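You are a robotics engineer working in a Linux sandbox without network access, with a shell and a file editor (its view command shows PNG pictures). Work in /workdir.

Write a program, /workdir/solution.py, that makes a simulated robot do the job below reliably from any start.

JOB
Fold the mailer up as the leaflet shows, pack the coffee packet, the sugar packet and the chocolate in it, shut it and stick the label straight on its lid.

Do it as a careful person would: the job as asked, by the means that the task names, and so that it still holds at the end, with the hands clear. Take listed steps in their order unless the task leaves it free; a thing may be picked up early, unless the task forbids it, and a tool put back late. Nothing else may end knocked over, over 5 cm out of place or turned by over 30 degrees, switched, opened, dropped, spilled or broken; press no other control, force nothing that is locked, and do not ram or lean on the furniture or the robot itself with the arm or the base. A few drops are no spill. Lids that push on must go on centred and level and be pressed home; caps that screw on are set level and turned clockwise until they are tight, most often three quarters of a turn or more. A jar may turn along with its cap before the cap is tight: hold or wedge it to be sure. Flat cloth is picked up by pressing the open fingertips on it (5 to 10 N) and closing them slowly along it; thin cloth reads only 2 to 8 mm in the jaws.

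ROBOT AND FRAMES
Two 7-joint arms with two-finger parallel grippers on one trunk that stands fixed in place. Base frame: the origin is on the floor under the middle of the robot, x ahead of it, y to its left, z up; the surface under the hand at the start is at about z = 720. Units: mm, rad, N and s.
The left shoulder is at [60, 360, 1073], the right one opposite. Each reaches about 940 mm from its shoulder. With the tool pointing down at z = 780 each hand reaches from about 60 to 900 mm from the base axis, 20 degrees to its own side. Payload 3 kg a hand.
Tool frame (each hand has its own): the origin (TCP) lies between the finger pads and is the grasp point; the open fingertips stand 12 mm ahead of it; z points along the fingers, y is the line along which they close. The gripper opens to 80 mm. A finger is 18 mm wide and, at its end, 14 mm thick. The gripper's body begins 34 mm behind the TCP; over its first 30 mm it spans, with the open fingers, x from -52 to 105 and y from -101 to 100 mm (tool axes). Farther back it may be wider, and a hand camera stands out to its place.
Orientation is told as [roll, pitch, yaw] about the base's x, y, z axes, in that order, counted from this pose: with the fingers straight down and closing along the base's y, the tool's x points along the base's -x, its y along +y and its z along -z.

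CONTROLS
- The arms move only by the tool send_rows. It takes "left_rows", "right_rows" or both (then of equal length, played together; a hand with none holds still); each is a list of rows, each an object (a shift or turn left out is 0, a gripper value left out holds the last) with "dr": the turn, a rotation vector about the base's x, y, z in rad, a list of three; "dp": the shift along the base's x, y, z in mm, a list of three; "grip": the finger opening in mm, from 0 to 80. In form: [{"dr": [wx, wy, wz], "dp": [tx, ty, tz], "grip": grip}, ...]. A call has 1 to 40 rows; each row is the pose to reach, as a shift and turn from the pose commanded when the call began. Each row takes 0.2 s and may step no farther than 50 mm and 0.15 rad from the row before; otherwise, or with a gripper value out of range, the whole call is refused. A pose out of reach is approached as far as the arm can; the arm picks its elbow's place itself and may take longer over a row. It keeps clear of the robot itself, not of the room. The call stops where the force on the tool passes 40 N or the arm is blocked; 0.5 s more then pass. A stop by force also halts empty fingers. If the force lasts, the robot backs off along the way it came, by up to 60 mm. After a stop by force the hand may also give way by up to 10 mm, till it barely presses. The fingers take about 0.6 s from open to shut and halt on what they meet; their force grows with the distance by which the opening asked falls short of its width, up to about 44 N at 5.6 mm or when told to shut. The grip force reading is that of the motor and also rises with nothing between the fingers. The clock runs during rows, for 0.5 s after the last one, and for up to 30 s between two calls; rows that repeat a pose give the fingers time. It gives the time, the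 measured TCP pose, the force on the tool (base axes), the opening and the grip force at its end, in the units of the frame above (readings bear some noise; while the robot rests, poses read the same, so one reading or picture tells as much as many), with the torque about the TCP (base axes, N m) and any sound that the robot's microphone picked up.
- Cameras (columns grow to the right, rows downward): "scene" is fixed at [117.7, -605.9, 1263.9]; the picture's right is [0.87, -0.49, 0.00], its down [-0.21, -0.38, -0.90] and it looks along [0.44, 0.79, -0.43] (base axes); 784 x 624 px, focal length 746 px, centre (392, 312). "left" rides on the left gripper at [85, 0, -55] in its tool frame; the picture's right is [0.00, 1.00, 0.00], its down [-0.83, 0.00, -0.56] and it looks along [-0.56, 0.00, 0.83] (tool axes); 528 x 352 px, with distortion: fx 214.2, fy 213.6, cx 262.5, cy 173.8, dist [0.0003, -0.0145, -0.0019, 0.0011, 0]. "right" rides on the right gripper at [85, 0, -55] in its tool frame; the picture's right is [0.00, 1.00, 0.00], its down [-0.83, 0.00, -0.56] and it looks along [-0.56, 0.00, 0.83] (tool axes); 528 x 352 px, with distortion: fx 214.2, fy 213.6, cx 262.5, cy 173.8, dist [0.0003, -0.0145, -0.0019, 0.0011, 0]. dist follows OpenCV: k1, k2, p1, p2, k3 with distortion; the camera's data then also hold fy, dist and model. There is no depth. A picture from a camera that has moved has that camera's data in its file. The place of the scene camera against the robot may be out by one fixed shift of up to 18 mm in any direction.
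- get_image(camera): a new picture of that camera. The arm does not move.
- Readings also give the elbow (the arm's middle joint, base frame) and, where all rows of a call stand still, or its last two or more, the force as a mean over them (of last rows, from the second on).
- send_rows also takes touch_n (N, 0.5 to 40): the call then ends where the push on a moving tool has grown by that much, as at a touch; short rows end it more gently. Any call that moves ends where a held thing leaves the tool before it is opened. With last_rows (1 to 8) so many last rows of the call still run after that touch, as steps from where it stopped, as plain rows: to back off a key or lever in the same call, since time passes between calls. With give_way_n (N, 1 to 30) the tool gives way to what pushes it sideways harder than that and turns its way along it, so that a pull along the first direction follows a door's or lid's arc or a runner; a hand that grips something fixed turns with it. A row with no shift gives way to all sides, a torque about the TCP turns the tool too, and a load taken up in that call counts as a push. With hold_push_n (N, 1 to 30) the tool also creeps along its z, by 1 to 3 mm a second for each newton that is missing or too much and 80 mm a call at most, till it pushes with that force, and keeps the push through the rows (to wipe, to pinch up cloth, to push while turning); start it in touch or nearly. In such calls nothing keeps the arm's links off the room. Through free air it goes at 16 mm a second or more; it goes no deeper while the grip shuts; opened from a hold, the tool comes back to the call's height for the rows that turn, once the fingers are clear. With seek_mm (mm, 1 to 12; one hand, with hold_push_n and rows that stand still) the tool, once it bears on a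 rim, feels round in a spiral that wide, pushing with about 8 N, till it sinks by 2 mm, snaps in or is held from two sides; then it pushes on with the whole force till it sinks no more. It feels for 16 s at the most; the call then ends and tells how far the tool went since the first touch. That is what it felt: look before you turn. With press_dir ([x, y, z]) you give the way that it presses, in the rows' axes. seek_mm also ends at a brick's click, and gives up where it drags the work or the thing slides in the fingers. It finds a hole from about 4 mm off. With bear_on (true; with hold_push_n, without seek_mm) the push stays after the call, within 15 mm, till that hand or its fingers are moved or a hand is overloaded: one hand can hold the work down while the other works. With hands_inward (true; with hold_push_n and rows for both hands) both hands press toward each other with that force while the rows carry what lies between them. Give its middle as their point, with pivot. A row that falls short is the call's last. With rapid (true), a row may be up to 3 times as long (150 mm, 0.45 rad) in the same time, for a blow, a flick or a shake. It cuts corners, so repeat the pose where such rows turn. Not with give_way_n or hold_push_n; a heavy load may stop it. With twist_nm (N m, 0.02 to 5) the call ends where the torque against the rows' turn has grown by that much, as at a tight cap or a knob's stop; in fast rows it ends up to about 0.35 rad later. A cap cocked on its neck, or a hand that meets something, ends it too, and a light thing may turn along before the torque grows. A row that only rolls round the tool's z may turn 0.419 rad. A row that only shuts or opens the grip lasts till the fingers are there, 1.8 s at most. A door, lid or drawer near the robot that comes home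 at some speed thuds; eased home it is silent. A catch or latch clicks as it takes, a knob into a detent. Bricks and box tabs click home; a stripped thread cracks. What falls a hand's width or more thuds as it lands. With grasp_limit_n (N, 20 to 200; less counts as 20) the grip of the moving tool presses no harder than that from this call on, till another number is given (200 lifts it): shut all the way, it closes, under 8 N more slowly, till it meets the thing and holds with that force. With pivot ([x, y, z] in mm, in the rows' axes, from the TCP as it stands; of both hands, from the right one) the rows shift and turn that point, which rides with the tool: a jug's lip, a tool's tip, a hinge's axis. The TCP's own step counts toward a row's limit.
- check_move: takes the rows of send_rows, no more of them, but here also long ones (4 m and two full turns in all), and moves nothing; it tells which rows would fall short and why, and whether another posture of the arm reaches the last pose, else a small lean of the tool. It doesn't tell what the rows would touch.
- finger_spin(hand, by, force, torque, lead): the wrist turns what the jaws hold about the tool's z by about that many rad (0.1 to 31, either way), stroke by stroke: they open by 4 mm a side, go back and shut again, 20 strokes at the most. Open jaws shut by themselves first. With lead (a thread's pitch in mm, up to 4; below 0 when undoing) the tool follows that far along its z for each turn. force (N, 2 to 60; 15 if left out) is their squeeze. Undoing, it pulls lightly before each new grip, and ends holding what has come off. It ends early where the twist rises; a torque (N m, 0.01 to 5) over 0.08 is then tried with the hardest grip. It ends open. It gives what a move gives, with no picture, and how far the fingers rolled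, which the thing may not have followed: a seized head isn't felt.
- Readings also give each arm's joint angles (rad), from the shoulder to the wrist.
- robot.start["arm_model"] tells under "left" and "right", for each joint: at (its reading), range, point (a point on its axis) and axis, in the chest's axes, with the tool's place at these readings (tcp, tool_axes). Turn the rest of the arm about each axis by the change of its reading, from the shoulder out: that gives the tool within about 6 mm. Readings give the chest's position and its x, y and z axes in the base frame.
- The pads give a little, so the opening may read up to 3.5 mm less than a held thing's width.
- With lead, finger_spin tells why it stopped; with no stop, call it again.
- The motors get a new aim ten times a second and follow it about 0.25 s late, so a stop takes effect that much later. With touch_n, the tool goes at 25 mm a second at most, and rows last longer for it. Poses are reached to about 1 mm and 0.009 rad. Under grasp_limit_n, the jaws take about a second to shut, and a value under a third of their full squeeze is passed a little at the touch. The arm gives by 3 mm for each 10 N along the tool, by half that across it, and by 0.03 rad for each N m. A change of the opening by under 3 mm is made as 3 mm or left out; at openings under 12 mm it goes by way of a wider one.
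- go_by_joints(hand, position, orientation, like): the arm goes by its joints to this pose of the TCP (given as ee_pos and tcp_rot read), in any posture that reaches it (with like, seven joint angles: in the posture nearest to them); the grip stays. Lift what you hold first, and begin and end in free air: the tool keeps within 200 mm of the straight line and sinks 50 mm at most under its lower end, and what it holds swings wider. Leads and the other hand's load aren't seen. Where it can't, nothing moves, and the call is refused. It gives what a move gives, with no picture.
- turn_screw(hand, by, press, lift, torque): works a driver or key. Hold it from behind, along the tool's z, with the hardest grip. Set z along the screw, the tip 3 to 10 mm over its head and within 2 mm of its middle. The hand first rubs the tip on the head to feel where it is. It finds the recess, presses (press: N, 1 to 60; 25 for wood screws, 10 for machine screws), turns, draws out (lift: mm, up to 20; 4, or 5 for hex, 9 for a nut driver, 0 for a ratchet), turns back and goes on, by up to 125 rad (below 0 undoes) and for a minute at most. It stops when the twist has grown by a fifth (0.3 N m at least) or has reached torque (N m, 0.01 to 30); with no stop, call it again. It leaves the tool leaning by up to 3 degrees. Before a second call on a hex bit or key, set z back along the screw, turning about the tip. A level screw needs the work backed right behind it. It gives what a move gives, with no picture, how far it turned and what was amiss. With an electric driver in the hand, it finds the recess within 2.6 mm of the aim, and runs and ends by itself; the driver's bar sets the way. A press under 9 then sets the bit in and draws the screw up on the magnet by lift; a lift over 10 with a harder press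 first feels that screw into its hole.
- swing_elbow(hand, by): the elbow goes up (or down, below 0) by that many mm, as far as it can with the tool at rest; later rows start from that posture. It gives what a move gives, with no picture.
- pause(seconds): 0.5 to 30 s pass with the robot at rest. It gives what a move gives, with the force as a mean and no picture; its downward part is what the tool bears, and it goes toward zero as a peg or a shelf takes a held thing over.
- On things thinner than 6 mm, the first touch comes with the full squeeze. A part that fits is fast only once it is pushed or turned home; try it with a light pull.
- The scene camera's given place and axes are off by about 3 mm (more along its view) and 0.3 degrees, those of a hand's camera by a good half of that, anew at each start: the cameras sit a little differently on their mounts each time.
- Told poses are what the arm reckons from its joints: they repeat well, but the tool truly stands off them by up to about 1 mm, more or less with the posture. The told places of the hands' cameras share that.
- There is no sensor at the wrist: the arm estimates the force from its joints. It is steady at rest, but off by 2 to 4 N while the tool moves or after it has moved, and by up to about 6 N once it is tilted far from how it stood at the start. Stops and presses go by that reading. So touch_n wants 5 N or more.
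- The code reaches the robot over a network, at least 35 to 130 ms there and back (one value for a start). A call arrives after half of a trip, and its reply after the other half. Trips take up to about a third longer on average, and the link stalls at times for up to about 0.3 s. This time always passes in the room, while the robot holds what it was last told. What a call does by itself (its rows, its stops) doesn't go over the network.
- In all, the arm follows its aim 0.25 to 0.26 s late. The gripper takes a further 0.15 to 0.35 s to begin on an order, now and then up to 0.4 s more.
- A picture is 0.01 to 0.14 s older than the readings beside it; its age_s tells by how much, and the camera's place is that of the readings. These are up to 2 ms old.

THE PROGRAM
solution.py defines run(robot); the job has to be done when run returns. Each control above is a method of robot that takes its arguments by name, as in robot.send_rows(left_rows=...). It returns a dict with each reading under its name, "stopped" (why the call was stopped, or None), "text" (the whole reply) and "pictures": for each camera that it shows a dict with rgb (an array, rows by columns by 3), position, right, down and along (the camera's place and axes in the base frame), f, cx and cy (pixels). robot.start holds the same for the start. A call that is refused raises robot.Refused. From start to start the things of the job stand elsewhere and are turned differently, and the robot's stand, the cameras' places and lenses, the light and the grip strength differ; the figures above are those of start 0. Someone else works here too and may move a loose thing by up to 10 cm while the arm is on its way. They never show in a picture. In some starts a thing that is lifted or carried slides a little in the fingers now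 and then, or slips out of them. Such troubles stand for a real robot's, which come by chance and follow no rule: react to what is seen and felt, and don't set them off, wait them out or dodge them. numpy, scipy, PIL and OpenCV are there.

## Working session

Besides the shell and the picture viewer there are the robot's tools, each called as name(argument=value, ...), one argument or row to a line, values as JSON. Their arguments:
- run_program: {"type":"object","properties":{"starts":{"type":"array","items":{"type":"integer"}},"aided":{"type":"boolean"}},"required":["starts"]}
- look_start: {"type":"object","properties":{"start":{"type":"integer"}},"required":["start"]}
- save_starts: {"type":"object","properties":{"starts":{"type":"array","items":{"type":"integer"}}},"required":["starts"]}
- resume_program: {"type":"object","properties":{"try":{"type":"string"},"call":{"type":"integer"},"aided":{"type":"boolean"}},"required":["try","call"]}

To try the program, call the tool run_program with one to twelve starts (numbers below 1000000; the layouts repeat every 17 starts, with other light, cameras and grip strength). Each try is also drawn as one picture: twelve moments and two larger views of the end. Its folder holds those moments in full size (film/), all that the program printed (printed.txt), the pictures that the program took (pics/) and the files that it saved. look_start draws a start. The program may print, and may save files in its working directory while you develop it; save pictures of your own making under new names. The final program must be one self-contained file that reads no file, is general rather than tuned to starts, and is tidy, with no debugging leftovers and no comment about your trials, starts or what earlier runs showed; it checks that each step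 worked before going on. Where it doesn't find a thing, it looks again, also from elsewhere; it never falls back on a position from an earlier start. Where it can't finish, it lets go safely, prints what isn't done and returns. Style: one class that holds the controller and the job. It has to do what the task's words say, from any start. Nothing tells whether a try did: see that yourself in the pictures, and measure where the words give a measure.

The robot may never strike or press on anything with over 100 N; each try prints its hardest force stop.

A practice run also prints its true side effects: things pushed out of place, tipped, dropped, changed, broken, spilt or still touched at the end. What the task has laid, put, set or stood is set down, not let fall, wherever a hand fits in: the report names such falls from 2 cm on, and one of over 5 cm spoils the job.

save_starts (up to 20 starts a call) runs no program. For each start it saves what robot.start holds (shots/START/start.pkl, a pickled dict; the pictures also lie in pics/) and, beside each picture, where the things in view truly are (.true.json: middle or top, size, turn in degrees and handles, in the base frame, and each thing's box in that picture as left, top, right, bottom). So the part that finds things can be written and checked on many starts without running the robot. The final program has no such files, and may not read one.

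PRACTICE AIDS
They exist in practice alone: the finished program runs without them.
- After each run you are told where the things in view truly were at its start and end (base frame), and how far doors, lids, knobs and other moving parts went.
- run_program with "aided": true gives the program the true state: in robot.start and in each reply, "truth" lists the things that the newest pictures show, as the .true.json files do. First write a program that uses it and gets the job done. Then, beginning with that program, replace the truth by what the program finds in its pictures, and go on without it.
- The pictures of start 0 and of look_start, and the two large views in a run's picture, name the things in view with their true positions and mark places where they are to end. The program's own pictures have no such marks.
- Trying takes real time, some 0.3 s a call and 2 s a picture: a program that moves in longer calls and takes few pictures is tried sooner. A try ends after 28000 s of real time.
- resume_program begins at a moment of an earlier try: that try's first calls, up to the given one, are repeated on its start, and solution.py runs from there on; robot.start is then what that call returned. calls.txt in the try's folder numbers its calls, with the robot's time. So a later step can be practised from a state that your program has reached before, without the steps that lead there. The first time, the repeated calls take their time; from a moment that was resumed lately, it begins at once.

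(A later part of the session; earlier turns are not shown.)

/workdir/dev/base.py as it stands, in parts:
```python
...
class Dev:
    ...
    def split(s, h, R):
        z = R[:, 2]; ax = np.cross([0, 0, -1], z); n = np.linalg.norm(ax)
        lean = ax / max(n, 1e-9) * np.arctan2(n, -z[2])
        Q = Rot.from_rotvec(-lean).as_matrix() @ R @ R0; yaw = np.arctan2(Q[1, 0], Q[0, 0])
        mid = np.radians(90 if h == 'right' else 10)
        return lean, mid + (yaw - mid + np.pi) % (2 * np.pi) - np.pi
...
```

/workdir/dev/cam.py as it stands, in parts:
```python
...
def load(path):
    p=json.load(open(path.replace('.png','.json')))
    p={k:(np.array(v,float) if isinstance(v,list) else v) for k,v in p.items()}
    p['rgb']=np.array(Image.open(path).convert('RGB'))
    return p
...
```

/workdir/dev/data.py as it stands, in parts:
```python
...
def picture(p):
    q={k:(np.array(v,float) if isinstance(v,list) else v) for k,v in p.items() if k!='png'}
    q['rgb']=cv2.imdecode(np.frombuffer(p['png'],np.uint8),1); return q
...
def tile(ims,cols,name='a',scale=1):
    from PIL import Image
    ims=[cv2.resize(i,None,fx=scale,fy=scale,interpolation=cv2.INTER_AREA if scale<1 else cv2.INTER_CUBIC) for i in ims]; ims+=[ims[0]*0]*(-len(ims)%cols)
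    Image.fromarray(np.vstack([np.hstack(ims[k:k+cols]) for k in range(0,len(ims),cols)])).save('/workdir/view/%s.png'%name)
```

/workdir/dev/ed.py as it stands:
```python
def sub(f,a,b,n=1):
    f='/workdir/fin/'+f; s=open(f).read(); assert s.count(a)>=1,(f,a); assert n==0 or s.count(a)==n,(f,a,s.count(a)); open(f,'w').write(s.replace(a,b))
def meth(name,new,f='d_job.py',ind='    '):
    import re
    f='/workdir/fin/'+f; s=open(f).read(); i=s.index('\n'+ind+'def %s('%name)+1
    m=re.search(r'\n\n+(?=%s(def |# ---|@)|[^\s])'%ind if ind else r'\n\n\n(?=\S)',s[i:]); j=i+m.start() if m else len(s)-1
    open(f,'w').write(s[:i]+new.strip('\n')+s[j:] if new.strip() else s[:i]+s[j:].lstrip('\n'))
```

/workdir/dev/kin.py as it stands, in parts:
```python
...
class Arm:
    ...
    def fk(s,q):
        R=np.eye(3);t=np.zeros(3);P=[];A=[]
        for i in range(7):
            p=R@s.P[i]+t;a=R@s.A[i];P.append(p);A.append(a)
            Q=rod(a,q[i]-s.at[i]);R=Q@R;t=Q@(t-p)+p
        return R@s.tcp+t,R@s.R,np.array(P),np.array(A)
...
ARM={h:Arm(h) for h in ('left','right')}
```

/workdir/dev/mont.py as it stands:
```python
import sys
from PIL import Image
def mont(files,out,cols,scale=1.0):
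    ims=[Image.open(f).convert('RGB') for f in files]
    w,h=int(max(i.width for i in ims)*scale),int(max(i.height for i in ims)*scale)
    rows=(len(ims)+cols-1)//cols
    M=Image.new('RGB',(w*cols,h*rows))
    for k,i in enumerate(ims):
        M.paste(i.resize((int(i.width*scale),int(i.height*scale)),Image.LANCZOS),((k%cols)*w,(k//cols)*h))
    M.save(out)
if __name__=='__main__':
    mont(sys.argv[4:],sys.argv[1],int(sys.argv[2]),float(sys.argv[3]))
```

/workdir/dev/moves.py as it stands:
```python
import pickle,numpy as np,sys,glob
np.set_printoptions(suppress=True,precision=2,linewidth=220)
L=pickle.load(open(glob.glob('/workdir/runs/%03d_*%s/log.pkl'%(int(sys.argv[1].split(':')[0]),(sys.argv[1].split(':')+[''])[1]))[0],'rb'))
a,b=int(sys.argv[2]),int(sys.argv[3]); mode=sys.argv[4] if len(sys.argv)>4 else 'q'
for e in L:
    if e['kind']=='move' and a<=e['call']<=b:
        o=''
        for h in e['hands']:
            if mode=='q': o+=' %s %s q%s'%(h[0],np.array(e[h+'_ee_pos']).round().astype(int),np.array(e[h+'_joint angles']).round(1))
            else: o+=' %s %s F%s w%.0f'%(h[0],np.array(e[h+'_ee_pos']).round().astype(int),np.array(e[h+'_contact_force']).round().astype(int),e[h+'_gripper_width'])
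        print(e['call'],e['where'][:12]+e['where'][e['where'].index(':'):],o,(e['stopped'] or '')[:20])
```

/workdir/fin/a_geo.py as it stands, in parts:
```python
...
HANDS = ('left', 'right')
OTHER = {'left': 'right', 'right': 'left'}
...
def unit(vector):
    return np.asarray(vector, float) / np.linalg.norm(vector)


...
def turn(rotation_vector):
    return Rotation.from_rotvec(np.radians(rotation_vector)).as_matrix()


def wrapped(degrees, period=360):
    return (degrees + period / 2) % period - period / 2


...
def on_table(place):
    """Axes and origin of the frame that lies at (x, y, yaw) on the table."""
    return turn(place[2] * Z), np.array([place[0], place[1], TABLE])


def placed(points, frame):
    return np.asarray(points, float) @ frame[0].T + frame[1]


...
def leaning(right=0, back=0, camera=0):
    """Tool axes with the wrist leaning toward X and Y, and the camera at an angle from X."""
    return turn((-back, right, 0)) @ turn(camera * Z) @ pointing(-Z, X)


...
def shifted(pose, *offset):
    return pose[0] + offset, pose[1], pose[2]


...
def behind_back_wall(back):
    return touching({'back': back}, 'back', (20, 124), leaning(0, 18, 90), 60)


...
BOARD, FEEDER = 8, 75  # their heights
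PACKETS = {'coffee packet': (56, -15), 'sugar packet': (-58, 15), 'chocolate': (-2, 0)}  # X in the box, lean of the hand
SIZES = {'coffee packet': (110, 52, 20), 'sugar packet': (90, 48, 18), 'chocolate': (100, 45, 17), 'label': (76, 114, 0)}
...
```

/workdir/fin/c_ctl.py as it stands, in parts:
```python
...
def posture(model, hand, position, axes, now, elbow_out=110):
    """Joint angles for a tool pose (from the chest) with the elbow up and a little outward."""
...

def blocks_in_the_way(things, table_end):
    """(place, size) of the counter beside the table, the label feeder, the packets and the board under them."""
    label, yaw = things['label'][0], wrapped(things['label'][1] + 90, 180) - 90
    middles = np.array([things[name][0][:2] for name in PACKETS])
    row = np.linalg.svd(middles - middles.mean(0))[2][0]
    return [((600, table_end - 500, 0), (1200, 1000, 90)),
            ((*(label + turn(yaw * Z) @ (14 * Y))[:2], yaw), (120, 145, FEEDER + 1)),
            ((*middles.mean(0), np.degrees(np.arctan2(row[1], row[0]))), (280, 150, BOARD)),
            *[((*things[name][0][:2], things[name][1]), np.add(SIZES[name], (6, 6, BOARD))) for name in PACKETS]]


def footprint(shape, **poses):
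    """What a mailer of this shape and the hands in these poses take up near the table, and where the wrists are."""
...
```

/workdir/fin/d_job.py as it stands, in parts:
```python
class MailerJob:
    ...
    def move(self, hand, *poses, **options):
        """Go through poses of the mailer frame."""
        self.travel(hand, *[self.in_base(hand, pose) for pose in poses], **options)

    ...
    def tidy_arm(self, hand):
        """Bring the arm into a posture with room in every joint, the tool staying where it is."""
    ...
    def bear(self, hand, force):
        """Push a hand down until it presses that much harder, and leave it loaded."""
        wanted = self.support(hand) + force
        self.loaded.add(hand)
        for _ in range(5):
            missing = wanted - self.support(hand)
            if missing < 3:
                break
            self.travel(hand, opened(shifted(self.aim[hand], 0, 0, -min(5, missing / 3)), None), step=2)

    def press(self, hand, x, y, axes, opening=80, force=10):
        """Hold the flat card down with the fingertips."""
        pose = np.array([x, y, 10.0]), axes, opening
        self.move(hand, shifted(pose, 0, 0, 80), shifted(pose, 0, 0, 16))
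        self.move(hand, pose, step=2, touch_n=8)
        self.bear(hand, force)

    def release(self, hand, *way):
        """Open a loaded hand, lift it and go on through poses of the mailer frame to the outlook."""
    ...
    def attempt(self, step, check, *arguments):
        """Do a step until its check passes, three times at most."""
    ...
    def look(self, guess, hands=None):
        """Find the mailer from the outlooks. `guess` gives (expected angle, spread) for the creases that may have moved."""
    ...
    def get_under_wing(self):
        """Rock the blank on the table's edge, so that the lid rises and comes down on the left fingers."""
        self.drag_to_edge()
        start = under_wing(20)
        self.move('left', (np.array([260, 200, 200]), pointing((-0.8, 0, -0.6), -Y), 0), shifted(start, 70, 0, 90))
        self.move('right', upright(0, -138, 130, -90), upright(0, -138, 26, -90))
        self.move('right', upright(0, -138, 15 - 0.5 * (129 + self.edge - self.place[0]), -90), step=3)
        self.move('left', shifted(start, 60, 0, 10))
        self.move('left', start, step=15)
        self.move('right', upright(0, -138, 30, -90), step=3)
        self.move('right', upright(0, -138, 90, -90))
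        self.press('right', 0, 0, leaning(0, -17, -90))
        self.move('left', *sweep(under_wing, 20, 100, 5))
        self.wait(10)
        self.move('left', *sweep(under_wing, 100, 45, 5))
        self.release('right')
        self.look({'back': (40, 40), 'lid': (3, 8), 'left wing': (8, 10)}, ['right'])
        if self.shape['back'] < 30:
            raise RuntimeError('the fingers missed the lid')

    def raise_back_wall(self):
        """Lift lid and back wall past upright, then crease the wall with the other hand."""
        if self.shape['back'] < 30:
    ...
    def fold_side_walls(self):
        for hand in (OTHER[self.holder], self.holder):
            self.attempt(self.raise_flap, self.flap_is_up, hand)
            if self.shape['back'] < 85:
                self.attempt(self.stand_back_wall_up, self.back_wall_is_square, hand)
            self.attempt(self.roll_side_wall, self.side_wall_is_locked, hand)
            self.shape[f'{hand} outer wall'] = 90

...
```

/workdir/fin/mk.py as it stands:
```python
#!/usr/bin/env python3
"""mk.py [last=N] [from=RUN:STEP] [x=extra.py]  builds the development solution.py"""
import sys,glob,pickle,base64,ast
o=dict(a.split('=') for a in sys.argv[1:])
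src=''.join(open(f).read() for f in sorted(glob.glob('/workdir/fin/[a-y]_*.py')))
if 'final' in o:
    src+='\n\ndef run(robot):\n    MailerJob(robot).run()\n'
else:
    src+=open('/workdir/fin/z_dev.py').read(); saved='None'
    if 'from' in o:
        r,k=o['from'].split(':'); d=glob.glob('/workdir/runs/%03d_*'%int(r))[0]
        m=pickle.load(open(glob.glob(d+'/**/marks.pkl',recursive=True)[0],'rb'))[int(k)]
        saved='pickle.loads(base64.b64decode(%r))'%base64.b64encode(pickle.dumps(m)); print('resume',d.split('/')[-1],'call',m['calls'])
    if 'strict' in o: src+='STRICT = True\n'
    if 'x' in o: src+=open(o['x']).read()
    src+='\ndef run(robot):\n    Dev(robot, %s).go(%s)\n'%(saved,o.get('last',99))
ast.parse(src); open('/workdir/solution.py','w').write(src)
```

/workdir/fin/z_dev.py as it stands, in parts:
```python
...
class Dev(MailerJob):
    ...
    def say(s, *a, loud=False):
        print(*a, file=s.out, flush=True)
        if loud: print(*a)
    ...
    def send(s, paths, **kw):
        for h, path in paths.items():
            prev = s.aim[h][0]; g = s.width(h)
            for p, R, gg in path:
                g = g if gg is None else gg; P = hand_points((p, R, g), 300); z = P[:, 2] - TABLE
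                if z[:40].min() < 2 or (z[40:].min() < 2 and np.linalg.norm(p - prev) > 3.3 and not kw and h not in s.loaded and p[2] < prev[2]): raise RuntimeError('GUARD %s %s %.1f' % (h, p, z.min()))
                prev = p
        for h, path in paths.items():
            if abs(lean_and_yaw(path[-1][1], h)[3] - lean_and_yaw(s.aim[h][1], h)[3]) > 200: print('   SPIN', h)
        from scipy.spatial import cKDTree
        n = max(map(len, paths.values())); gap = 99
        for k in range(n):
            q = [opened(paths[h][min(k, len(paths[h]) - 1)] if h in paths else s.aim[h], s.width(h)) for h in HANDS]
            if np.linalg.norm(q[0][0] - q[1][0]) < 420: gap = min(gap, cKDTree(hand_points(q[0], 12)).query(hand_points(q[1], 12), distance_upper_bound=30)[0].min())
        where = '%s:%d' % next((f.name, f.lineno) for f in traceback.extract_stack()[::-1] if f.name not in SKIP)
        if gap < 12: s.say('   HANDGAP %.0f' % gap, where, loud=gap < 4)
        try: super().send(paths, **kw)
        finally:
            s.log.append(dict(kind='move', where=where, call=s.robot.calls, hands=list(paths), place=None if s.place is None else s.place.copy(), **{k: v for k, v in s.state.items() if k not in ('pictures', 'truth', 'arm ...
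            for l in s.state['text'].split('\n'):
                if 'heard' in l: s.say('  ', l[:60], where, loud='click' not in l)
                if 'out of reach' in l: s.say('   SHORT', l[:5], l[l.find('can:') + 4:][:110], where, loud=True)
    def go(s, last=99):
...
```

View /workdir/view/a.png

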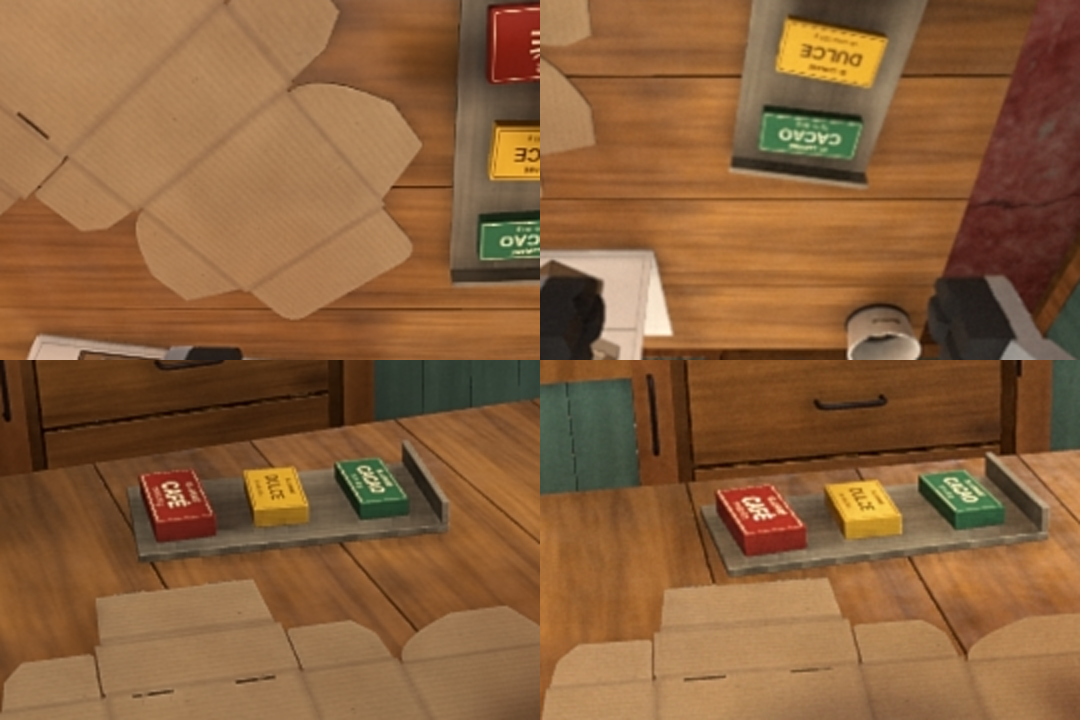

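```bash
cd /workdir/fin; PYTHONPATH=/workdir/dev python - <<'E'
from ed import *
meth('blocks_in_the_way','''
def blocks_in_the_way(things, table_end):
    """(place, size) of the counter beside the table, the label feeder, the packets' board, its rim and the packets."""
    label, yaw = things['label'][0], wrapped(things['label'][1] + 90, 180) - 90
    row = unit((things['chocolate'][0] - things['coffee packet'][0]) * (1, 1, 0))
    board = np.mean([things[name][0] for name in PACKETS], 0) + 7 * row
    bearing = np.degrees(np.arctan2(row[1], row[0]))
    return [((600, table_end - 500, 0), (1200, 1000, 90)),
            ((*(label + turn(yaw * Z) @ (14 * Y))[:2], yaw), (120, 145, FEEDER + 1)),
            ((*board[:2], bearing), (270, 150, BOARD)), ((*(board + 132 * row)[:2], bearing), (10, 150, 30)),
            *[((*things[name][0][:2], things[name][1]), np.add(SIZES[name], (6, 6, BOARD))) for name in PACKETS]]
''','c_ctl.py','')
sub('d_job.py','''        for hand in (OTHER[self.holder], self.holder):
            self.attempt(self.raise_flap''','''        for hand in ('right', 'left'):
            self.attempt(self.raise_flap''')
E
export OMP_NUM_THREADS=1 OPENBLAS_NUM_THREADS=1; ./mk.py strict=1;  (python fake.py 0 4  > /tmp/f1.txt 2>&1 &  python fake.py 6 15 > /tmp/f2.txt 2>&1; wait); grep -v DONE /tmp/f1.txt /tmp/f2.txt -h
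```

```text
0 6s 717 360 r[481, 120, -90]:21 r[481, 120, -90]:21 l[431, 130, -95]:17 l[431, 130, -95]:15 r[471, -10, -90]:23 r[470, 0, -90]:35 
    {}
4 8s 722 366 l[470, -70, -85]:21 l[470, -70, -85]:21 r[470, -70, -85]:20 l[400, -60, -90]:15 r[400, -60, -90]:6 r[470, 0, -90]:99 
    {'get_under_wing:1033r W': 302, 'get_under_wing:1035l C': 7, 'raise_back_wall:1056r W': 282, 'raise_back_wall:1058r W': 285, 'raise_back_wall:1069r W': 282, 'raise_back_wall:1071r W': 285, 'hold:995r W': 283, 'raise_flap:1153l C': 4, 'raise_flap:1154l C': 0, 'home_in:890r W': 222, 'peel_label:1331r W': 229, 'peel_label:1332r W': 250, 'peel_label:1333r W': 274, 'peel_label:1334r W': 261, 'lay_label:1340r W': 248}
6 11s 725 368 l[450, -40, -95]:8 l[450, -40, -95]:8 r[470, -50, -90]:24 l[470, -50, -90]:15 r[460, -160, -80]:18 r[470, 0, -90]:125 
    {'get_under_wing:1035l C': 4, 'get_under_wing:1036l C': 7, 'raise_back_wall:1056r W': 286, 'raise_back_wall:1058r W': 289, 'raise_back_wall:1069r W': 286, 'raise_back_wall:1071r W': 289, 'fold_ears:1134r C': 3}
15 7s 713 357 r[440, 30, -90]:20 r[440, 30, -90]:20 l[410, 100, -95]:13 l[440, 50, -90]:20 r[470, -40, -90]:24 r[470, 0, -90]:60 
    {'fold_ears:1134r C': 6}
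```

run_program(
  starts=[7],
  aided=true,
)

```text
start 7: the program ran to its end; ended at 108 s after 62 calls; force stops 1, the hardest at 61 N; side effects: parcel lid is still touched; parcel left inner is still touched; parcel flap is still touched; parcel right dust is still touched; picture: runs/086_start7/film.png
truly, at the start (base frame, mm): mailer middle [485.0, -36.0, 721.0], turned -91.0 degrees; coffee packet middle [521.0, 327.0, 738.0], turned -94.0 degrees; mailer inside top [489.0, -36.0, 723.0], turned -91.0 degrees; sugar packet middle [608.0, 315.0, 737.0], turned -99.0 degrees; chocolate middle [695.0, 304.0, 736.0], turned -95.0 degrees; label middle [667.0, -465.0, 795.0], turned -89.0 degrees; order board middle [615.0, 315.0, 735.0], turned -97.0 degrees; mailer right outer wall middle [482.0, -181.0, 721.0], turned to 0.0 degrees (shut 90.0, open 0.0); mailer left inner wall middle [490.0, 188.0, 721.0], turned to 0.0 degrees (shut 90.0, open 0.0); mailer right wall top middle [481.0, -221.0, 721.0], turned to 0.0 degrees (shut 90.0, open 0.0); mailer right back ear middle [587.0, -175.0, 721.0], turned to 0.0 degrees (shut 90.0, open 0.0); mailer left wall top middle [490.0, 149.0, 721.0], turned to 0.0 degrees (shut 90.0, open 0.0); mailer right inner wall middle [480.0, -260.0, 721.0], turned to 0.0 degrees (shut 90.0, open 0.0); mailer right front ear middle [378.0, -170.0, 721.0], turned to -0.0 degrees (shut 90.0, open 0.0); mailer back wall middle [591.0, -38.0, 721.0], turned to -0.0 degrees (shut 90.0, open 0.0); mailer left outer wall middle [489.0, 109.0, 721.0], turned to 0.0 degrees (shut 90.0, open 0.0)
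truly, at the end (base frame, mm): mailer middle [414.0, 65.0, 732.0], turned -30.0 degrees; mailer inside top [416.0, 68.0, 733.0], turned -30.0 degrees; label middle [667.0, -465.0, 795.0], turned -89.0 degrees; mailer lid middle [386.0, 39.0, 828.0], turned to -9.2 degrees (shut 90.0, open 0.0); mailer back wall middle [431.0, 100.0, 758.0], turned to 139.3 degrees (shut 90.0, open 0.0); mailer right lid wing middle [494.0, -20.0, 847.0], turned to -9.8 degrees (shut 90.0, open 0.0); mailer right front ear middle [481.0, -93.0, 741.0], turned to 0.7 degrees (shut 90.0, open 0.0); mailer left lid wing middle [278.0, 96.0, 811.0], turned to 9.5 degrees (shut 90.0, open 0.0); mailer tuck flap middle [344.0, -18.0, 899.0], turned to 1.6 degrees (shut 90.0, open 0.0); mailer front wall middle [363.0, -27.0, 725.0], turned to 0.0 degrees (shut 90.0, open 0.0); mailer right back ear middle [550.0, 36.0, 776.0], turned to -6.3 degrees (shut 90.0, open 0.0); mailer left back ear middle [315.0, 170.0, 744.0], turned to -6.4 degrees (shut 90.0, open 0.0); mailer right outer wall middle [540.0, -7.0, 747.0], turned to -2.1 degrees (shut 90.0, open 0.0); mailer right wall top middle [574.0, -27.0, 751.0], turned to -0.2 degrees (shut 90.0, open 0.0); mailer left outer wall middle [289.0, 136.0, 715.0], turned to -0.0 degrees (shut 90.0, open 0.0); mailer right inner wall middle [608.0, -46.0, 754.0], turned to -0.2 degrees (shut 90.0, open 0.0)
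truly, parts that move: mailer right outer wall turns from 90 (shut) to 0 (open) degrees: 0 at the start, -10.8 to 0.2 on the way, -2.1 at the end; mailer left inner wall turns from 90 (shut) to 0 (open) degrees: 0 at the start, 0 to 0 on the way, 0 at the end; mailer right wall top turns from 90 (shut) to 0 (open) degrees: 0 at the start, -0.8 to 3.2 on the way, -0.2 at the end; mailer right back ear turns from 90 (shut) to 0 (open) degrees: 0 at the start, -6.6 to 0.1 on the way, -6.3 at the end; mailer left wall top turns from 90 (shut) to 0 (open) degrees: 0 at the start, 0 to 0.1 on the way, 0.1 at the end; mailer right inner wall turns from 90 (shut) to 0 (open) degrees: 0 at the start, -0.7 to 4.7 on the way, -0.2 at the end; mailer right front ear turns from 90 (shut) to 0 (open) degrees: -0 at the start, -0 to 3.1 on the way, 0.7 at the end; mailer back wall turns from 90 (shut) to 0 (open) degrees: -0 at the start, -1.4 to 139.3 on the way, 139.3 at the end
 raise_back_wal c58 [352 -61 -59] e[-1.  -0.6  0.5] q0.63 back=120(94) lid=-1(-13)
   HANDGAP 3 raise_back_wall:1061
  TROUBLE c59 stopped in row 18 (right hand): the force on the tool passed its limit at 61 N (the readings are from after th [('raise_back_wall', 1061)]
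FAIL #1 'stopped in row 18 (right hand): the force on the tool passed its limit at 61 N (the readings are from after the stop); the commanded pose is now the  [('attempt', 1500), ('attempt', 834), ('loud_step', 1492)]
```

```bash
cd /workdir/dev; cat ../runs/086*/dev.txt | cut -c1-150; python moves.py 86 28 62 f
```

```text
#0 c0
 find coffee packet [519.9 325.  748. ] e[-1.1 -2.   0.  -0.1]
 find sugar packet [607.5 313.4 746. ] e[-0.5 -1.6  0.  -0.2]
 find chocolate [700.7 300.3 737. ] e[ 5.7 -3.7 -7.5 -0.5]
 find label [ 665.6 -464.2  795. ] e[-1.4  0.8  0.   0.6]
 survey c14 [484 -37 -91] e[-1.  -0.6  0.3] q0.94 
 survey c17 [485 -37 -91] e[-0.  -0.5  0.1] q0.95 
 edge 339.5 end -634.2118796121479 mount [ 1.2  0.1  0.4 -0.1  0.1  0.1] [ 0.4 -0.5  2.2 -0.  -0.  -0. ]
#1 c17
 drag_to_edge c28 [434 -50 -90] e[ 0.1 -0.4  0.1] q0.95 
 get_under_wing c49 [423 -53 -91] e[-0.3 -1.3  0. ] q0.87 back=48 LW=13(8)
 raise_back_wal c58 [352 -61 -59] e[-1.  -0.6  0.5] q0.63 back=120(94) lid=-1(-13)
   HANDGAP 3 raise_back_wall:1061
  TROUBLE c59 stopped in row 18 (right hand): the force on the tool passed its limit at 61 N (the readings are from after th [('raise_back_wall', 1061
FAIL #1 'stopped in row 18 (right hand): the force on the tool passed its limit at 61 N (the readings are from after the stop); the commanded pose is 
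29 get_under_wi:1032  l [653 158 885] F[0 1 2] w0 
30 get_under_wi:1033  r [296 -49 746] F[0 1 0] w80 
31 get_under_wi:1034  r [296 -50 719] F[0 1 3] w80 
32 get_under_wi:1035  l [653 149 805] F[2 1 2] w0 
33 get_under_wi:1036  l [652  89 795] F[1 3 3] w0 
34 get_under_wi:1037  r [296 -50 748] F[ 0  1 -2] w80 
35 get_under_wi:1038  r [296 -49 810] F[-1  1 -1] w80 
36 get_under_wi:1039  r [435 -50 748] F[ 0 -1  6] w79 
37 get_under_wi:1039  r [435 -50 739] F[-1 -1  4] w79 stopped in row 8 (ri
38 get_under_wi:1039  r [435 -50 738] F[ 1 -1  8] w79 
39 get_under_wi:1039  r [435 -50 738] F[ 1 -2 13] w79 
40 get_under_wi:1040  l [484  62 867] F[3 0 0] w0 
42 get_under_wi:1041  l [484  62 867] F[3 1 0] w0 r [435 -50 737] F[-2 -4 15] w80 
43 get_under_wi:1042  l [612  81 848] F[1 2 0] w0 
44 get_under_wi:1043  r [435 -50 737] F[-1 -4 15] w80 
45 get_under_wi:1043  r [434 -50 796] F[0 1 0] w80 
46 get_under_wi:1043  r [ 423 -266 1011] F[ 0  1 -1] w80 
50 raise_back_w:1056  r [ 427 -292  746] F[-1  0  1] w80 
51 raise_back_w:1056  r [ 427 -292  735] F[0 1 3] w80 stopped in row 8 (ri
52 raise_back_w:1056  r [ 427 -292  735] F[-1  1 11] w80 
53 raise_back_w:1057  l [407  62 818] F[10  4 11] w0 
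54 raise_back_w:1058  r [ 427 -292  735] F[ 1  1 12] w79 
55 raise_back_w:1058  r [ 427 -291  797] F[ 0  1 -1] w80 
56 raise_back_w:1058  r [ 420 -269 1010] F[-2  0  1] w80 
59 raise_back_w:1061  r [ 466 -101  856] F[ 4 -8  4] w59 stopped in row 18 (r
```

View /workdir/runs/086_start7/film.png

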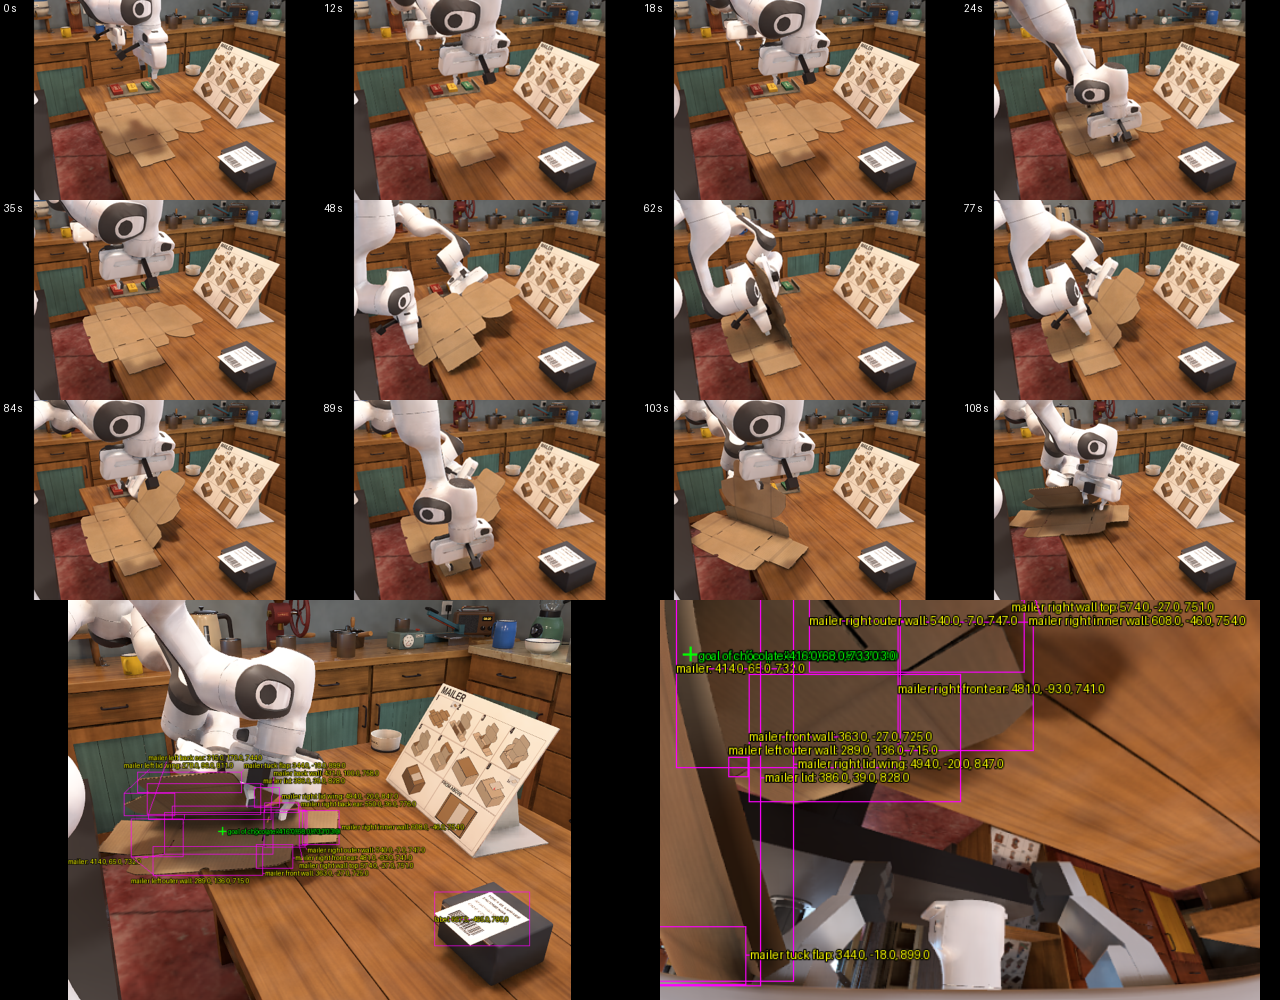

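```bash
cd /workdir/dev; python moves.py 85 62 89 f; python moves.py 85 62 68 q;  python moves.py 86 50 54 q; python mont.py ../view/a.png 2 0.8 ../runs/086_start7/film/0[89]_*.png ../runs/086_start7/film/1*.png; grep -n "238" d_job_old.txt s*.py t*.py | head
```

```text
63 raise_back_w:1035  r [ 384 -151  746] F[ 0 -2 -1] w79 
64 raise_back_w:1035  r [ 385 -151  735] F[-1 -2  0] w79 stopped in row 8 (ri
65 raise_back_w:1035  r [ 385 -151  735] F[-2 -2  8] w79 
66 raise_back_w:1036  l [351 200 815] F[4 2 3] w0 
67 raise_back_w:1037  r [ 385 -150  735] F[-2 -2  8] w79 
68 raise_back_w:1037  r [ 385 -150  797] F[-1 -1 -3] w79 
69 raise_back_w:1037  r [ 420 -128 1010] F[ 0 -3  0] w79 
72 raise_back_w:1040  r [422  67 776] F[-1  1  1] w60 
73 raise_back_w:1041  r [407  66 765] F[ 5 -1 12] w60 
75 raise_back_w:1043  l [351 200 814] F[4 1 0] w0 r [404  66 763] F[2 0 8] w60 
76 raise_back_w:1044  r [418  65 770] F[-2 -1  0] w60 
77 raise_back_w:1046  r [ 416 -130 1004] F[-2 -2 -1] w80 
80 raise_back_w:1048  r [ 392 -154  746] F[-1 -2 -2] w80 
81 raise_back_w:1048  r [ 392 -153  735] F[-2 -2 -1] w80 stopped in row 8 (ri
82 raise_back_w:1048  r [ 392 -153  735] F[-4 -2  8] w80 
83 raise_back_w:1049  l [ 420  298 1010] F[ 1  2 -2] w80 
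84 raise_back_w:1050  r [ 392 -153  735] F[-4 -2  8] w80 
85 raise_back_w:1050  r [ 392 -153  797] F[ 0 -3 -3] w80 
86 raise_back_w:1050  r [ 420 -133 1010] F[ 0 -2 -1] w80 
63 raise_back_w:1035  r [ 384 -151  746] q[ 1.1  0.4 -0.3  2.6  1.   0.2 -1.7] 
64 raise_back_w:1035  r [ 385 -151  735] q[ 1.1  0.5 -0.3  2.6  1.   0.1 -1.8] stopped in row 8 (ri
65 raise_back_w:1035  r [ 385 -151  735] q[ 1.   0.5 -0.3  2.6  1.   0.1 -1.8] 
66 raise_back_w:1036  l [351 200 815] q[ 0.7  0.4 -0.6  2.6  1.3  1.3 -2.3] 
67 raise_back_w:1037  r [ 385 -150  735] q[ 1.   0.5 -0.3  2.6  1.   0.1 -1.8] 
68 raise_back_w:1037  r [ 385 -150  797] q[ 1.3  0.3 -0.6  2.7  0.7  0.3 -1.5] 
50 raise_back_w:1056  r [ 427 -292  746] q[ 0.5  0.4 -0.2  2.7  0.9  0.1 -2. ] 
51 raise_back_w:1056  r [ 427 -292  735] q[ 0.5  0.4 -0.1  2.7  0.9  0.1 -2.1] stopped in row 8 (ri
52 raise_back_w:1056  r [ 427 -292  735] q[ 0.5  0.4 -0.1  2.7  0.9  0.1 -2.1] 
53 raise_back_w:1057  l [407  62 818] q[ 2.2 -1.2 -2.   2.5  0.   0.4 -1.2] 
54 raise_back_w:1058  r [ 427 -292  735] q[ 0.5  0.4 -0.1  2.7  0.9  0.1 -2.1] 
d_job_old.txt:162:                            right=[upright(238, 10, 14)])
d_job_old.txt:237:        self.press('right', 238, 10, leaning())
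d_job_old.txt:250:        self.press('right', 238, 10, leaning())
s1.py:29:    free(d,'right'); press(d,'right',[238,10],d.WR([0,0,-1],[1,0,0]),80); see(d,tag='held')
s1.py:38:    press(d,'right',[238,10],d.WR([0,0,-1],[1,0,0]),80)
```

View /workdir/view/a.png

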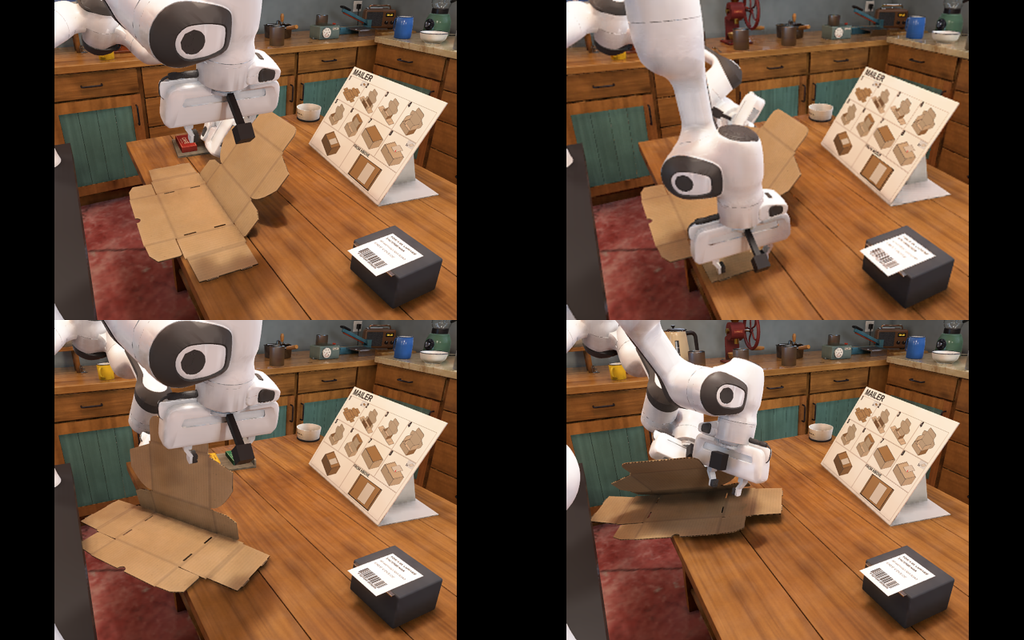

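```bash
cd /workdir/fin; PYTHONPATH=/workdir/dev python - <<'E'
from ed import *
sub('d_job.py',"self.press('right', 238, 10, leaning())","self.press('right', 238, 10, leaning(), force=24)",2)
sub('d_job.py','''        self.release('right')
        self.look(bent, ['right'])
        start = behind_back_wall(125)
''','''        self.release('right')
        before = self.place
        self.look(bent, ['right'])
        if np.any(np.abs(self.place - before) > (25, 25, 8)):
            raise RuntimeError('the blank slid under the hand')
        start = behind_back_wall(125)
''')
sub('d_job.py',"for _ in range(5):\n            missing","for _ in range(7):\n            missing")
E
./mk.py strict=1
```

```text
(no output)
```

run_program(
  starts=[7],
  aided=true,
)

```text
start 7: the program ran to its end; ended at 113 s after 68 calls; force stops 1, the hardest at 61 N; side effects: parcel left dust is still touched; parcel right inner is still touched; parcel flap is still touched; picture: runs/087_start7/film.png
truly, at the start (base frame, mm): mailer middle [485.0, -36.0, 721.0], turned -91.0 degrees; coffee packet middle [521.0, 327.0, 738.0], turned -94.0 degrees; mailer inside top [489.0, -36.0, 723.0], turned -91.0 degrees; sugar packet middle [608.0, 315.0, 737.0], turned -99.0 degrees; chocolate middle [695.0, 304.0, 736.0], turned -95.0 degrees; label middle [667.0, -465.0, 795.0], turned -89.0 degrees; order board middle [615.0, 315.0, 735.0], turned -97.0 degrees; mailer right outer wall middle [482.0, -181.0, 721.0], turned to 0.0 degrees (shut 90.0, open 0.0); mailer left inner wall middle [490.0, 188.0, 721.0], turned to 0.0 degrees (shut 90.0, open 0.0); mailer right wall top middle [481.0, -221.0, 721.0], turned to 0.0 degrees (shut 90.0, open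 0.0); mailer right back ear middle [587.0, -175.0, 721.0], turned to 0.0 degrees (shut 90.0, open 0.0); mailer left wall top middle [490.0, 149.0, 721.0], turned to 0.0 degrees (shut 90.0, open 0.0); mailer right inner wall middle [480.0, -260.0, 721.0], turned to 0.0 degrees (shut 90.0, open 0.0); mailer right front ear middle [378.0, -170.0, 721.0], turned to -0.0 degrees (shut 90.0, open 0.0); mailer back wall middle [591.0, -38.0, 721.0], turned to -0.0 degrees (shut 90.0, open 0.0); mailer left outer wall middle [489.0, 109.0, 721.0], turned to 0.0 degrees (shut 90.0, open 0.0)
truly, at the end (base frame, mm): mailer middle [404.0, -57.0, 724.0], turned -81.0 degrees; mailer inside top [408.0, -56.0, 726.0], turned -81.0 degrees; label middle [667.0, -465.0, 795.0], turned -89.0 degrees; mailer right inner wall middle [438.0, -279.0, 722.0], turned to 2.1 degrees (shut 90.0, open 0.0); mailer left lid wing middle [388.0, 63.0, 848.0], turned to 38.3 degrees (shut 90.0, open 0.0); mailer right wall top middle [432.0, -240.0, 722.0], turned to 1.4 degrees (shut 90.0, open 0.0); mailer left back ear middle [435.0, 86.0, 751.0], turned to -1.4 degrees (shut 90.0, open 0.0); mailer right outer wall middle [426.0, -200.0, 724.0], turned to -5.0 degrees (shut 90.0, open 0.0); mailer left outer wall middle [383.0, 86.0, 721.0], turned to 1.3 degrees (shut 90.0, open 0.0); mailer lid middle [422.0, -51.0, 853.0], turned to -19.9 degrees (shut 90.0, open 0.0); mailer right back ear middle [475.0, -184.0, 758.0], turned to -0.5 degrees (shut 90.0, open 0.0); mailer left wall top middle [377.0, 126.0, 722.0], turned to 0.1 degrees (shut 90.0, open 0.0); mailer right front ear middle [322.0, -207.0, 728.0], turned to 1.0 degrees (shut 90.0, open 0.0); mailer back wall middle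 [454.0, -49.0, 755.0], turned to 120.9 degrees (shut 90.0, open 0.0); mailer left inner wall middle [371.0, 165.0, 722.0], turned to 0.0 degrees (shut 90.0, open 0.0); mailer tuck flap middle [404.0, -52.0, 951.0], turned to -2.4 degrees (shut 90.0, open 0.0)
truly, parts that move: mailer right outer wall turns from 90 (shut) to 0 (open) degrees: 0 at the start, -5.1 to 0.2 on the way, -5 at the end; mailer left inner wall turns from 90 (shut) to 0 (open) degrees: 0 at the start, 0 to 0 on the way, 0 at the end; mailer right wall top turns from 90 (shut) to 0 (open) degrees: 0 at the start, 0 to 1.4 on the way, 1.4 at the end; mailer right back ear turns from 90 (shut) to 0 (open) degrees: 0 at the start, -0.5 to 0.1 on the way, -0.5 at the end; mailer left wall top turns from 90 (shut) to 0 (open) degrees: 0 at the start, 0 to 0.1 on the way, 0.1 at the end; mailer right inner wall turns from 90 (shut) to 0 (open) degrees: 0 at the start, 0 to 2.2 on the way, 2.1 at the end; mailer right front ear turns from 90 (shut) to 0 (open) degrees: -0 at the start, -0 to 2.8 on the way, 1 at the end; mailer back wall turns from 90 (shut) to 0 (open) degrees: -0 at the start, -1.4 to 122 on the way, 120.9 at the end
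  TROUBLE c65 stopped in row 20 (right hand): the force on the tool passed its limit at 61 N (the readings are from after th [('raise_back_wall', 1057)]
FAIL #1 'stopped in row 20 (right hand): the force on the tool passed its limit at 61 N (the readings are from after the stop); the commanded pose is now the  [('attempt', 1503), ('attempt', 834), ('loud_step', 1495)]
```

```bash
cd /workdir/dev; python moves.py 87 49 66 f; python moves.py 87 60 66 q; python - <<'E'
from data import *
L=[e for e in pickle.load(open('/workdir/runs/087_start7/log.pkl','rb')) if e['kind']=='fail']
a=cv2.imread(sorted(glob.glob('/workdir/runs/087_start7/film/1*'))[-1])[:,:,::-1]
tile([cv2.resize(a,(528,352))]+[picture(p)['rgb'] for p in L[0]['pics'].values()],2)
E
```

```text
49 get_under_wi:1039  r [434 -50 737] F[-1 -4 10] w80 
50 get_under_wi:1039  r [434 -50 737] F[-1 -4 15] w80 
51 get_under_wi:1040  l [484  63 867] F[5 2 0] w0 
53 get_under_wi:1041  l [483  63 868] F[4 2 0] w0 r [434 -50 737] F[-1 -4 15] w80 
54 get_under_wi:1042  l [610  84 847] F[2 2 1] w0 
55 get_under_wi:1043  r [434 -50 737] F[-1 -4 15] w80 
56 get_under_wi:1043  r [432 -50 797] F[0 0 0] w80 
57 get_under_wi:1043  r [ 424 -265 1010] F[-1 -1  0] w80 
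61 raise_back_w:1056  r [ 427 -292  747] F[-1  0  1] w80 
62 raise_back_w:1056  r [ 427 -292  735] F[-2  0  1] w80 stopped in row 9 (ri
63 raise_back_w:1056  r [ 427 -292  735] F[-4  0 15] w80 
64 raise_back_w:1056  r [ 427 -292  735] F[-6 -1 24] w80 
65 raise_back_w:1057  l [416  65 831] F[1 3 4] w0 stopped in row 20 (r
61 raise_back_w:1056  r [ 427 -292  747] q[ 0.5  0.4 -0.2  2.7  0.8  0.1 -2. ] 
62 raise_back_w:1056  r [ 427 -292  735] q[ 0.5  0.4 -0.1  2.7  0.9  0.1 -2. ] stopped in row 9 (ri
63 raise_back_w:1056  r [ 427 -292  735] q[ 0.5  0.4 -0.1  2.7  0.9  0.1 -2. ] 
64 raise_back_w:1056  r [ 427 -292  735] q[ 0.5  0.4 -0.1  2.7  0.9  0.1 -2.1] 
65 raise_back_w:1057  l [416  65 831] q[ 2.2 -1.2 -2.   2.5  0.   0.5 -1.2] stopped in row 20 (r
```

View /workdir/view/a.png

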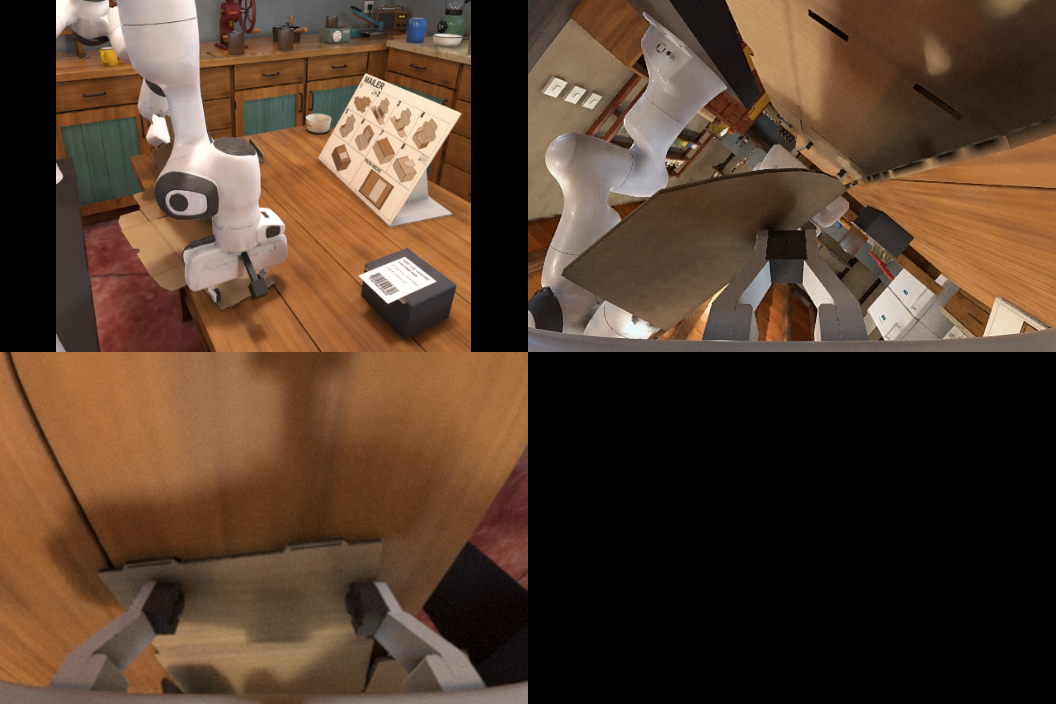

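```bash
cd /workdir/dev; python - <<'E'
from data import *
from kin import ARM
L=[e for e in pickle.load(open('/workdir/runs/087_start7/log.pkl','rb')) if e['kind']=='move' and e['call']==65]
e=L[0]; print(e['text'])
for h in HANDS: print(h,ARM[h].fk(np.array(e[h+'_joint angles']))[2].round())
st=pickle.load(open('/workdir/shots/7/start.pkl','rb'))
for pl in ((423,-53,-91),(372,87,-89),(330,-90,-90)):
  G=on_table(pl); p=placed((238,10,14),G); R=G[0]@leaning()
  for eo in (110,200):
    q=posture(st['arm_model']['right'],'right',p-(0,0,1073),R,np.zeros(7),eo); print(pl,eo,q.round(2),ARM['right'].fk(q)[2][[3,5]].round().tolist(),p.round())
E
```

```text
time: 112.6
left_ee_pos: [416.0, 65.3, 830.6]
left_tcp_rot: [-0.997, -0.684, -0.806]
left_contact_force: [1.1, 2.9, 3.5]
left_wrist_torque: [0.27, -0.02, -0.19]
left_gripper_width: 0.0
left_gripper_force: 27.9
left_joint angles: [2.182, -1.192, -2.002, 2.484, 0.037, 0.475, -1.157]
left_elbow: [297.2, 568.1, 1158.0]
right_ee_pos: [427.6, -293.7, 735.9]
right_tcp_rot: [0.002, -0.001, 1.572]
right_contact_force: [1.0, -0.4, 2.7]
right_wrist_torque: [0.15, 0.35, -0.03]
right_gripper_width: 79.7
right_gripper_force: 0.0
right_joint angles: [0.475, 0.447, -0.112, 2.655, 0.859, 0.066, -2.058]
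right_elbow: [251.2, -272.1, 1323.2]
left joints allow a turn about the tool's z of: [3.142, -3.84]
right joints allow a turn about the tool's z of: [4.363, -3.142]
the right forearm leant on something, up to 20 N
chest position: [-0.3, -0.3, 1072.8]
chest axes: [[1.0, 0.0002, 0.0004], [-0.0002, 1.0, 0.0001], [-0.0004, -0.0001, 1.0]]
stops so far: 1, the hardest at 61 N
stopped in row 20 (right hand): the force on the tool passed its limit at 61 N (the readings are from after the stop); the commanded pose is now the measured one
left [[  60.  360. 1073.]
 [  60.  360. 1073.]
 [ 228.  600. 1190.]
 [ 297.  568. 1158.]
 [ 412.  257.  948.]
 [ 412.  257.  948.]
 [ 452.  147.  873.]]
right [[  60. -360. 1073.]
 [  60. -360. 1073.]
 [ 181. -297. 1358.]
 [ 251. -272. 1323.]
 [ 350. -253.  943.]
 [ 350. -253.  943.]
 [ 428. -294.  836.]]
(423, -53, -91) 110 [-0.5  0.5  0.4  2.6 -1.2  0.2 -0.4] [[272.0, -432.0, 1311.0], [390.0, -370.0, 941.0]] [ 429. -291.  734.]
(423, -53, -91) 200 [-0.9  0.7  0.8  2.6 -1.5  0.5 -0.3] [[257.0, -527.0, 1274.0], [399.0, -374.0, 941.0]] [ 429. -291.  734.]
(372, 87, -89) 110 [-0.1  0.5  0.4  2.6 -1.2  0.2 -0.1] [[286.0, -345.0, 1308.0], [376.0, -238.0, 941.0]] [ 386. -151.  734.]
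(372, 87, -89) 200 [-0.5  0.7  0.8  2.5 -1.5  0.5 -0. ] [[309.0, -438.0, 1270.0], [387.0, -239.0, 941.0]] [ 386. -151.  734.]
(330, -90, -90) 110 [-0.6  0.5  0.3  2.7 -1.8  0.1 -0.1] [[250.0, -449.0, 1323.0], [334.0, -416.0, 941.0]] [ 340. -328.  734.]
(330, -90, -90) 200 [-1.1  0.6  0.8  2.8 -1.8  0.4 -0.2] [[213.0, -544.0, 1295.0], [322.0, -414.0, 941.0]] [ 340. -328.  734.]
```

```bash
cd /workdir/fin; PYTHONPATH=/workdir/dev python - <<'E'
from ed import *
sub('d_job.py','''        self.move(hand, shifted(pose, 0, 0, 80), shifted(pose, 0, 0, 16))
''','''        self.move(hand, shifted(pose, 0, 0, 80))
        self.tidy_arm(hand)
        self.move(hand, shifted(pose, 0, 0, 16))
''')
sub('d_job.py',"force=24)","force=18)",2)
sub('z_dev.py',"                if 'out of reach' in l:","                if 'leant' in l: s.say('   LEANT c%d' % s.robot.calls, l, where, loud=True)\n                if 'out of reach' in l:")
E
./mk.py strict=1 from=87:1; cd ../dev; python - <<'E'
import pickle,glob,os,re,collections
C=collections.Counter()
for d in sorted(glob.glob('/workdir/runs/0[78]*')):
    if not os.path.exists(d+'/log.pkl'): continue
    for e in pickle.load(open(d+'/log.pkl','rb')):
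        if e['kind']=='move':
            for l in e['text'].split('\n'):
                if not re.match(r'(left_|right_|time|chest|(left|right) joints allow|stops so far)',l): C[re.sub(r'-?[\d.]+','#',l)[:150]]+=1
for k,v in C.most_common(): print(v,k)
E
```

```text
resume 087_start7 call 17
28 stopped in row # (right hand): the force on the tool changed by as much as was asked; the commanded pose now lies on the row's line, as far along as t
15 stopped in row # (left hand): the force on the tool changed by as much as was asked; the commanded pose now lies on the row's line, as far along as th
4 the right forearm leant on something, up to # N
3 stopped in row # (right hand): the force on the tool passed its limit at # N (the readings are from after the stop); the commanded pose is now the mea
2 stopped in row # (left hand): the force on the tool passed its limit at # N (the readings are from after the stop); the commanded pose is now the meas
2 right hand out of reach, approached as far as the arm can: row # (row #: joint # at its end (# is at the shoulder); short by # mm and # rad)
2 right hand out of reach, approached as far as the arm can: row # (row #: the arm would meet the robot's body; short by # mm and # rad)
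1 left hand out of reach, approached as far as the arm can: row # (row #: joint #, # at its end (# is at the shoulder); short by # mm and # rad)
```

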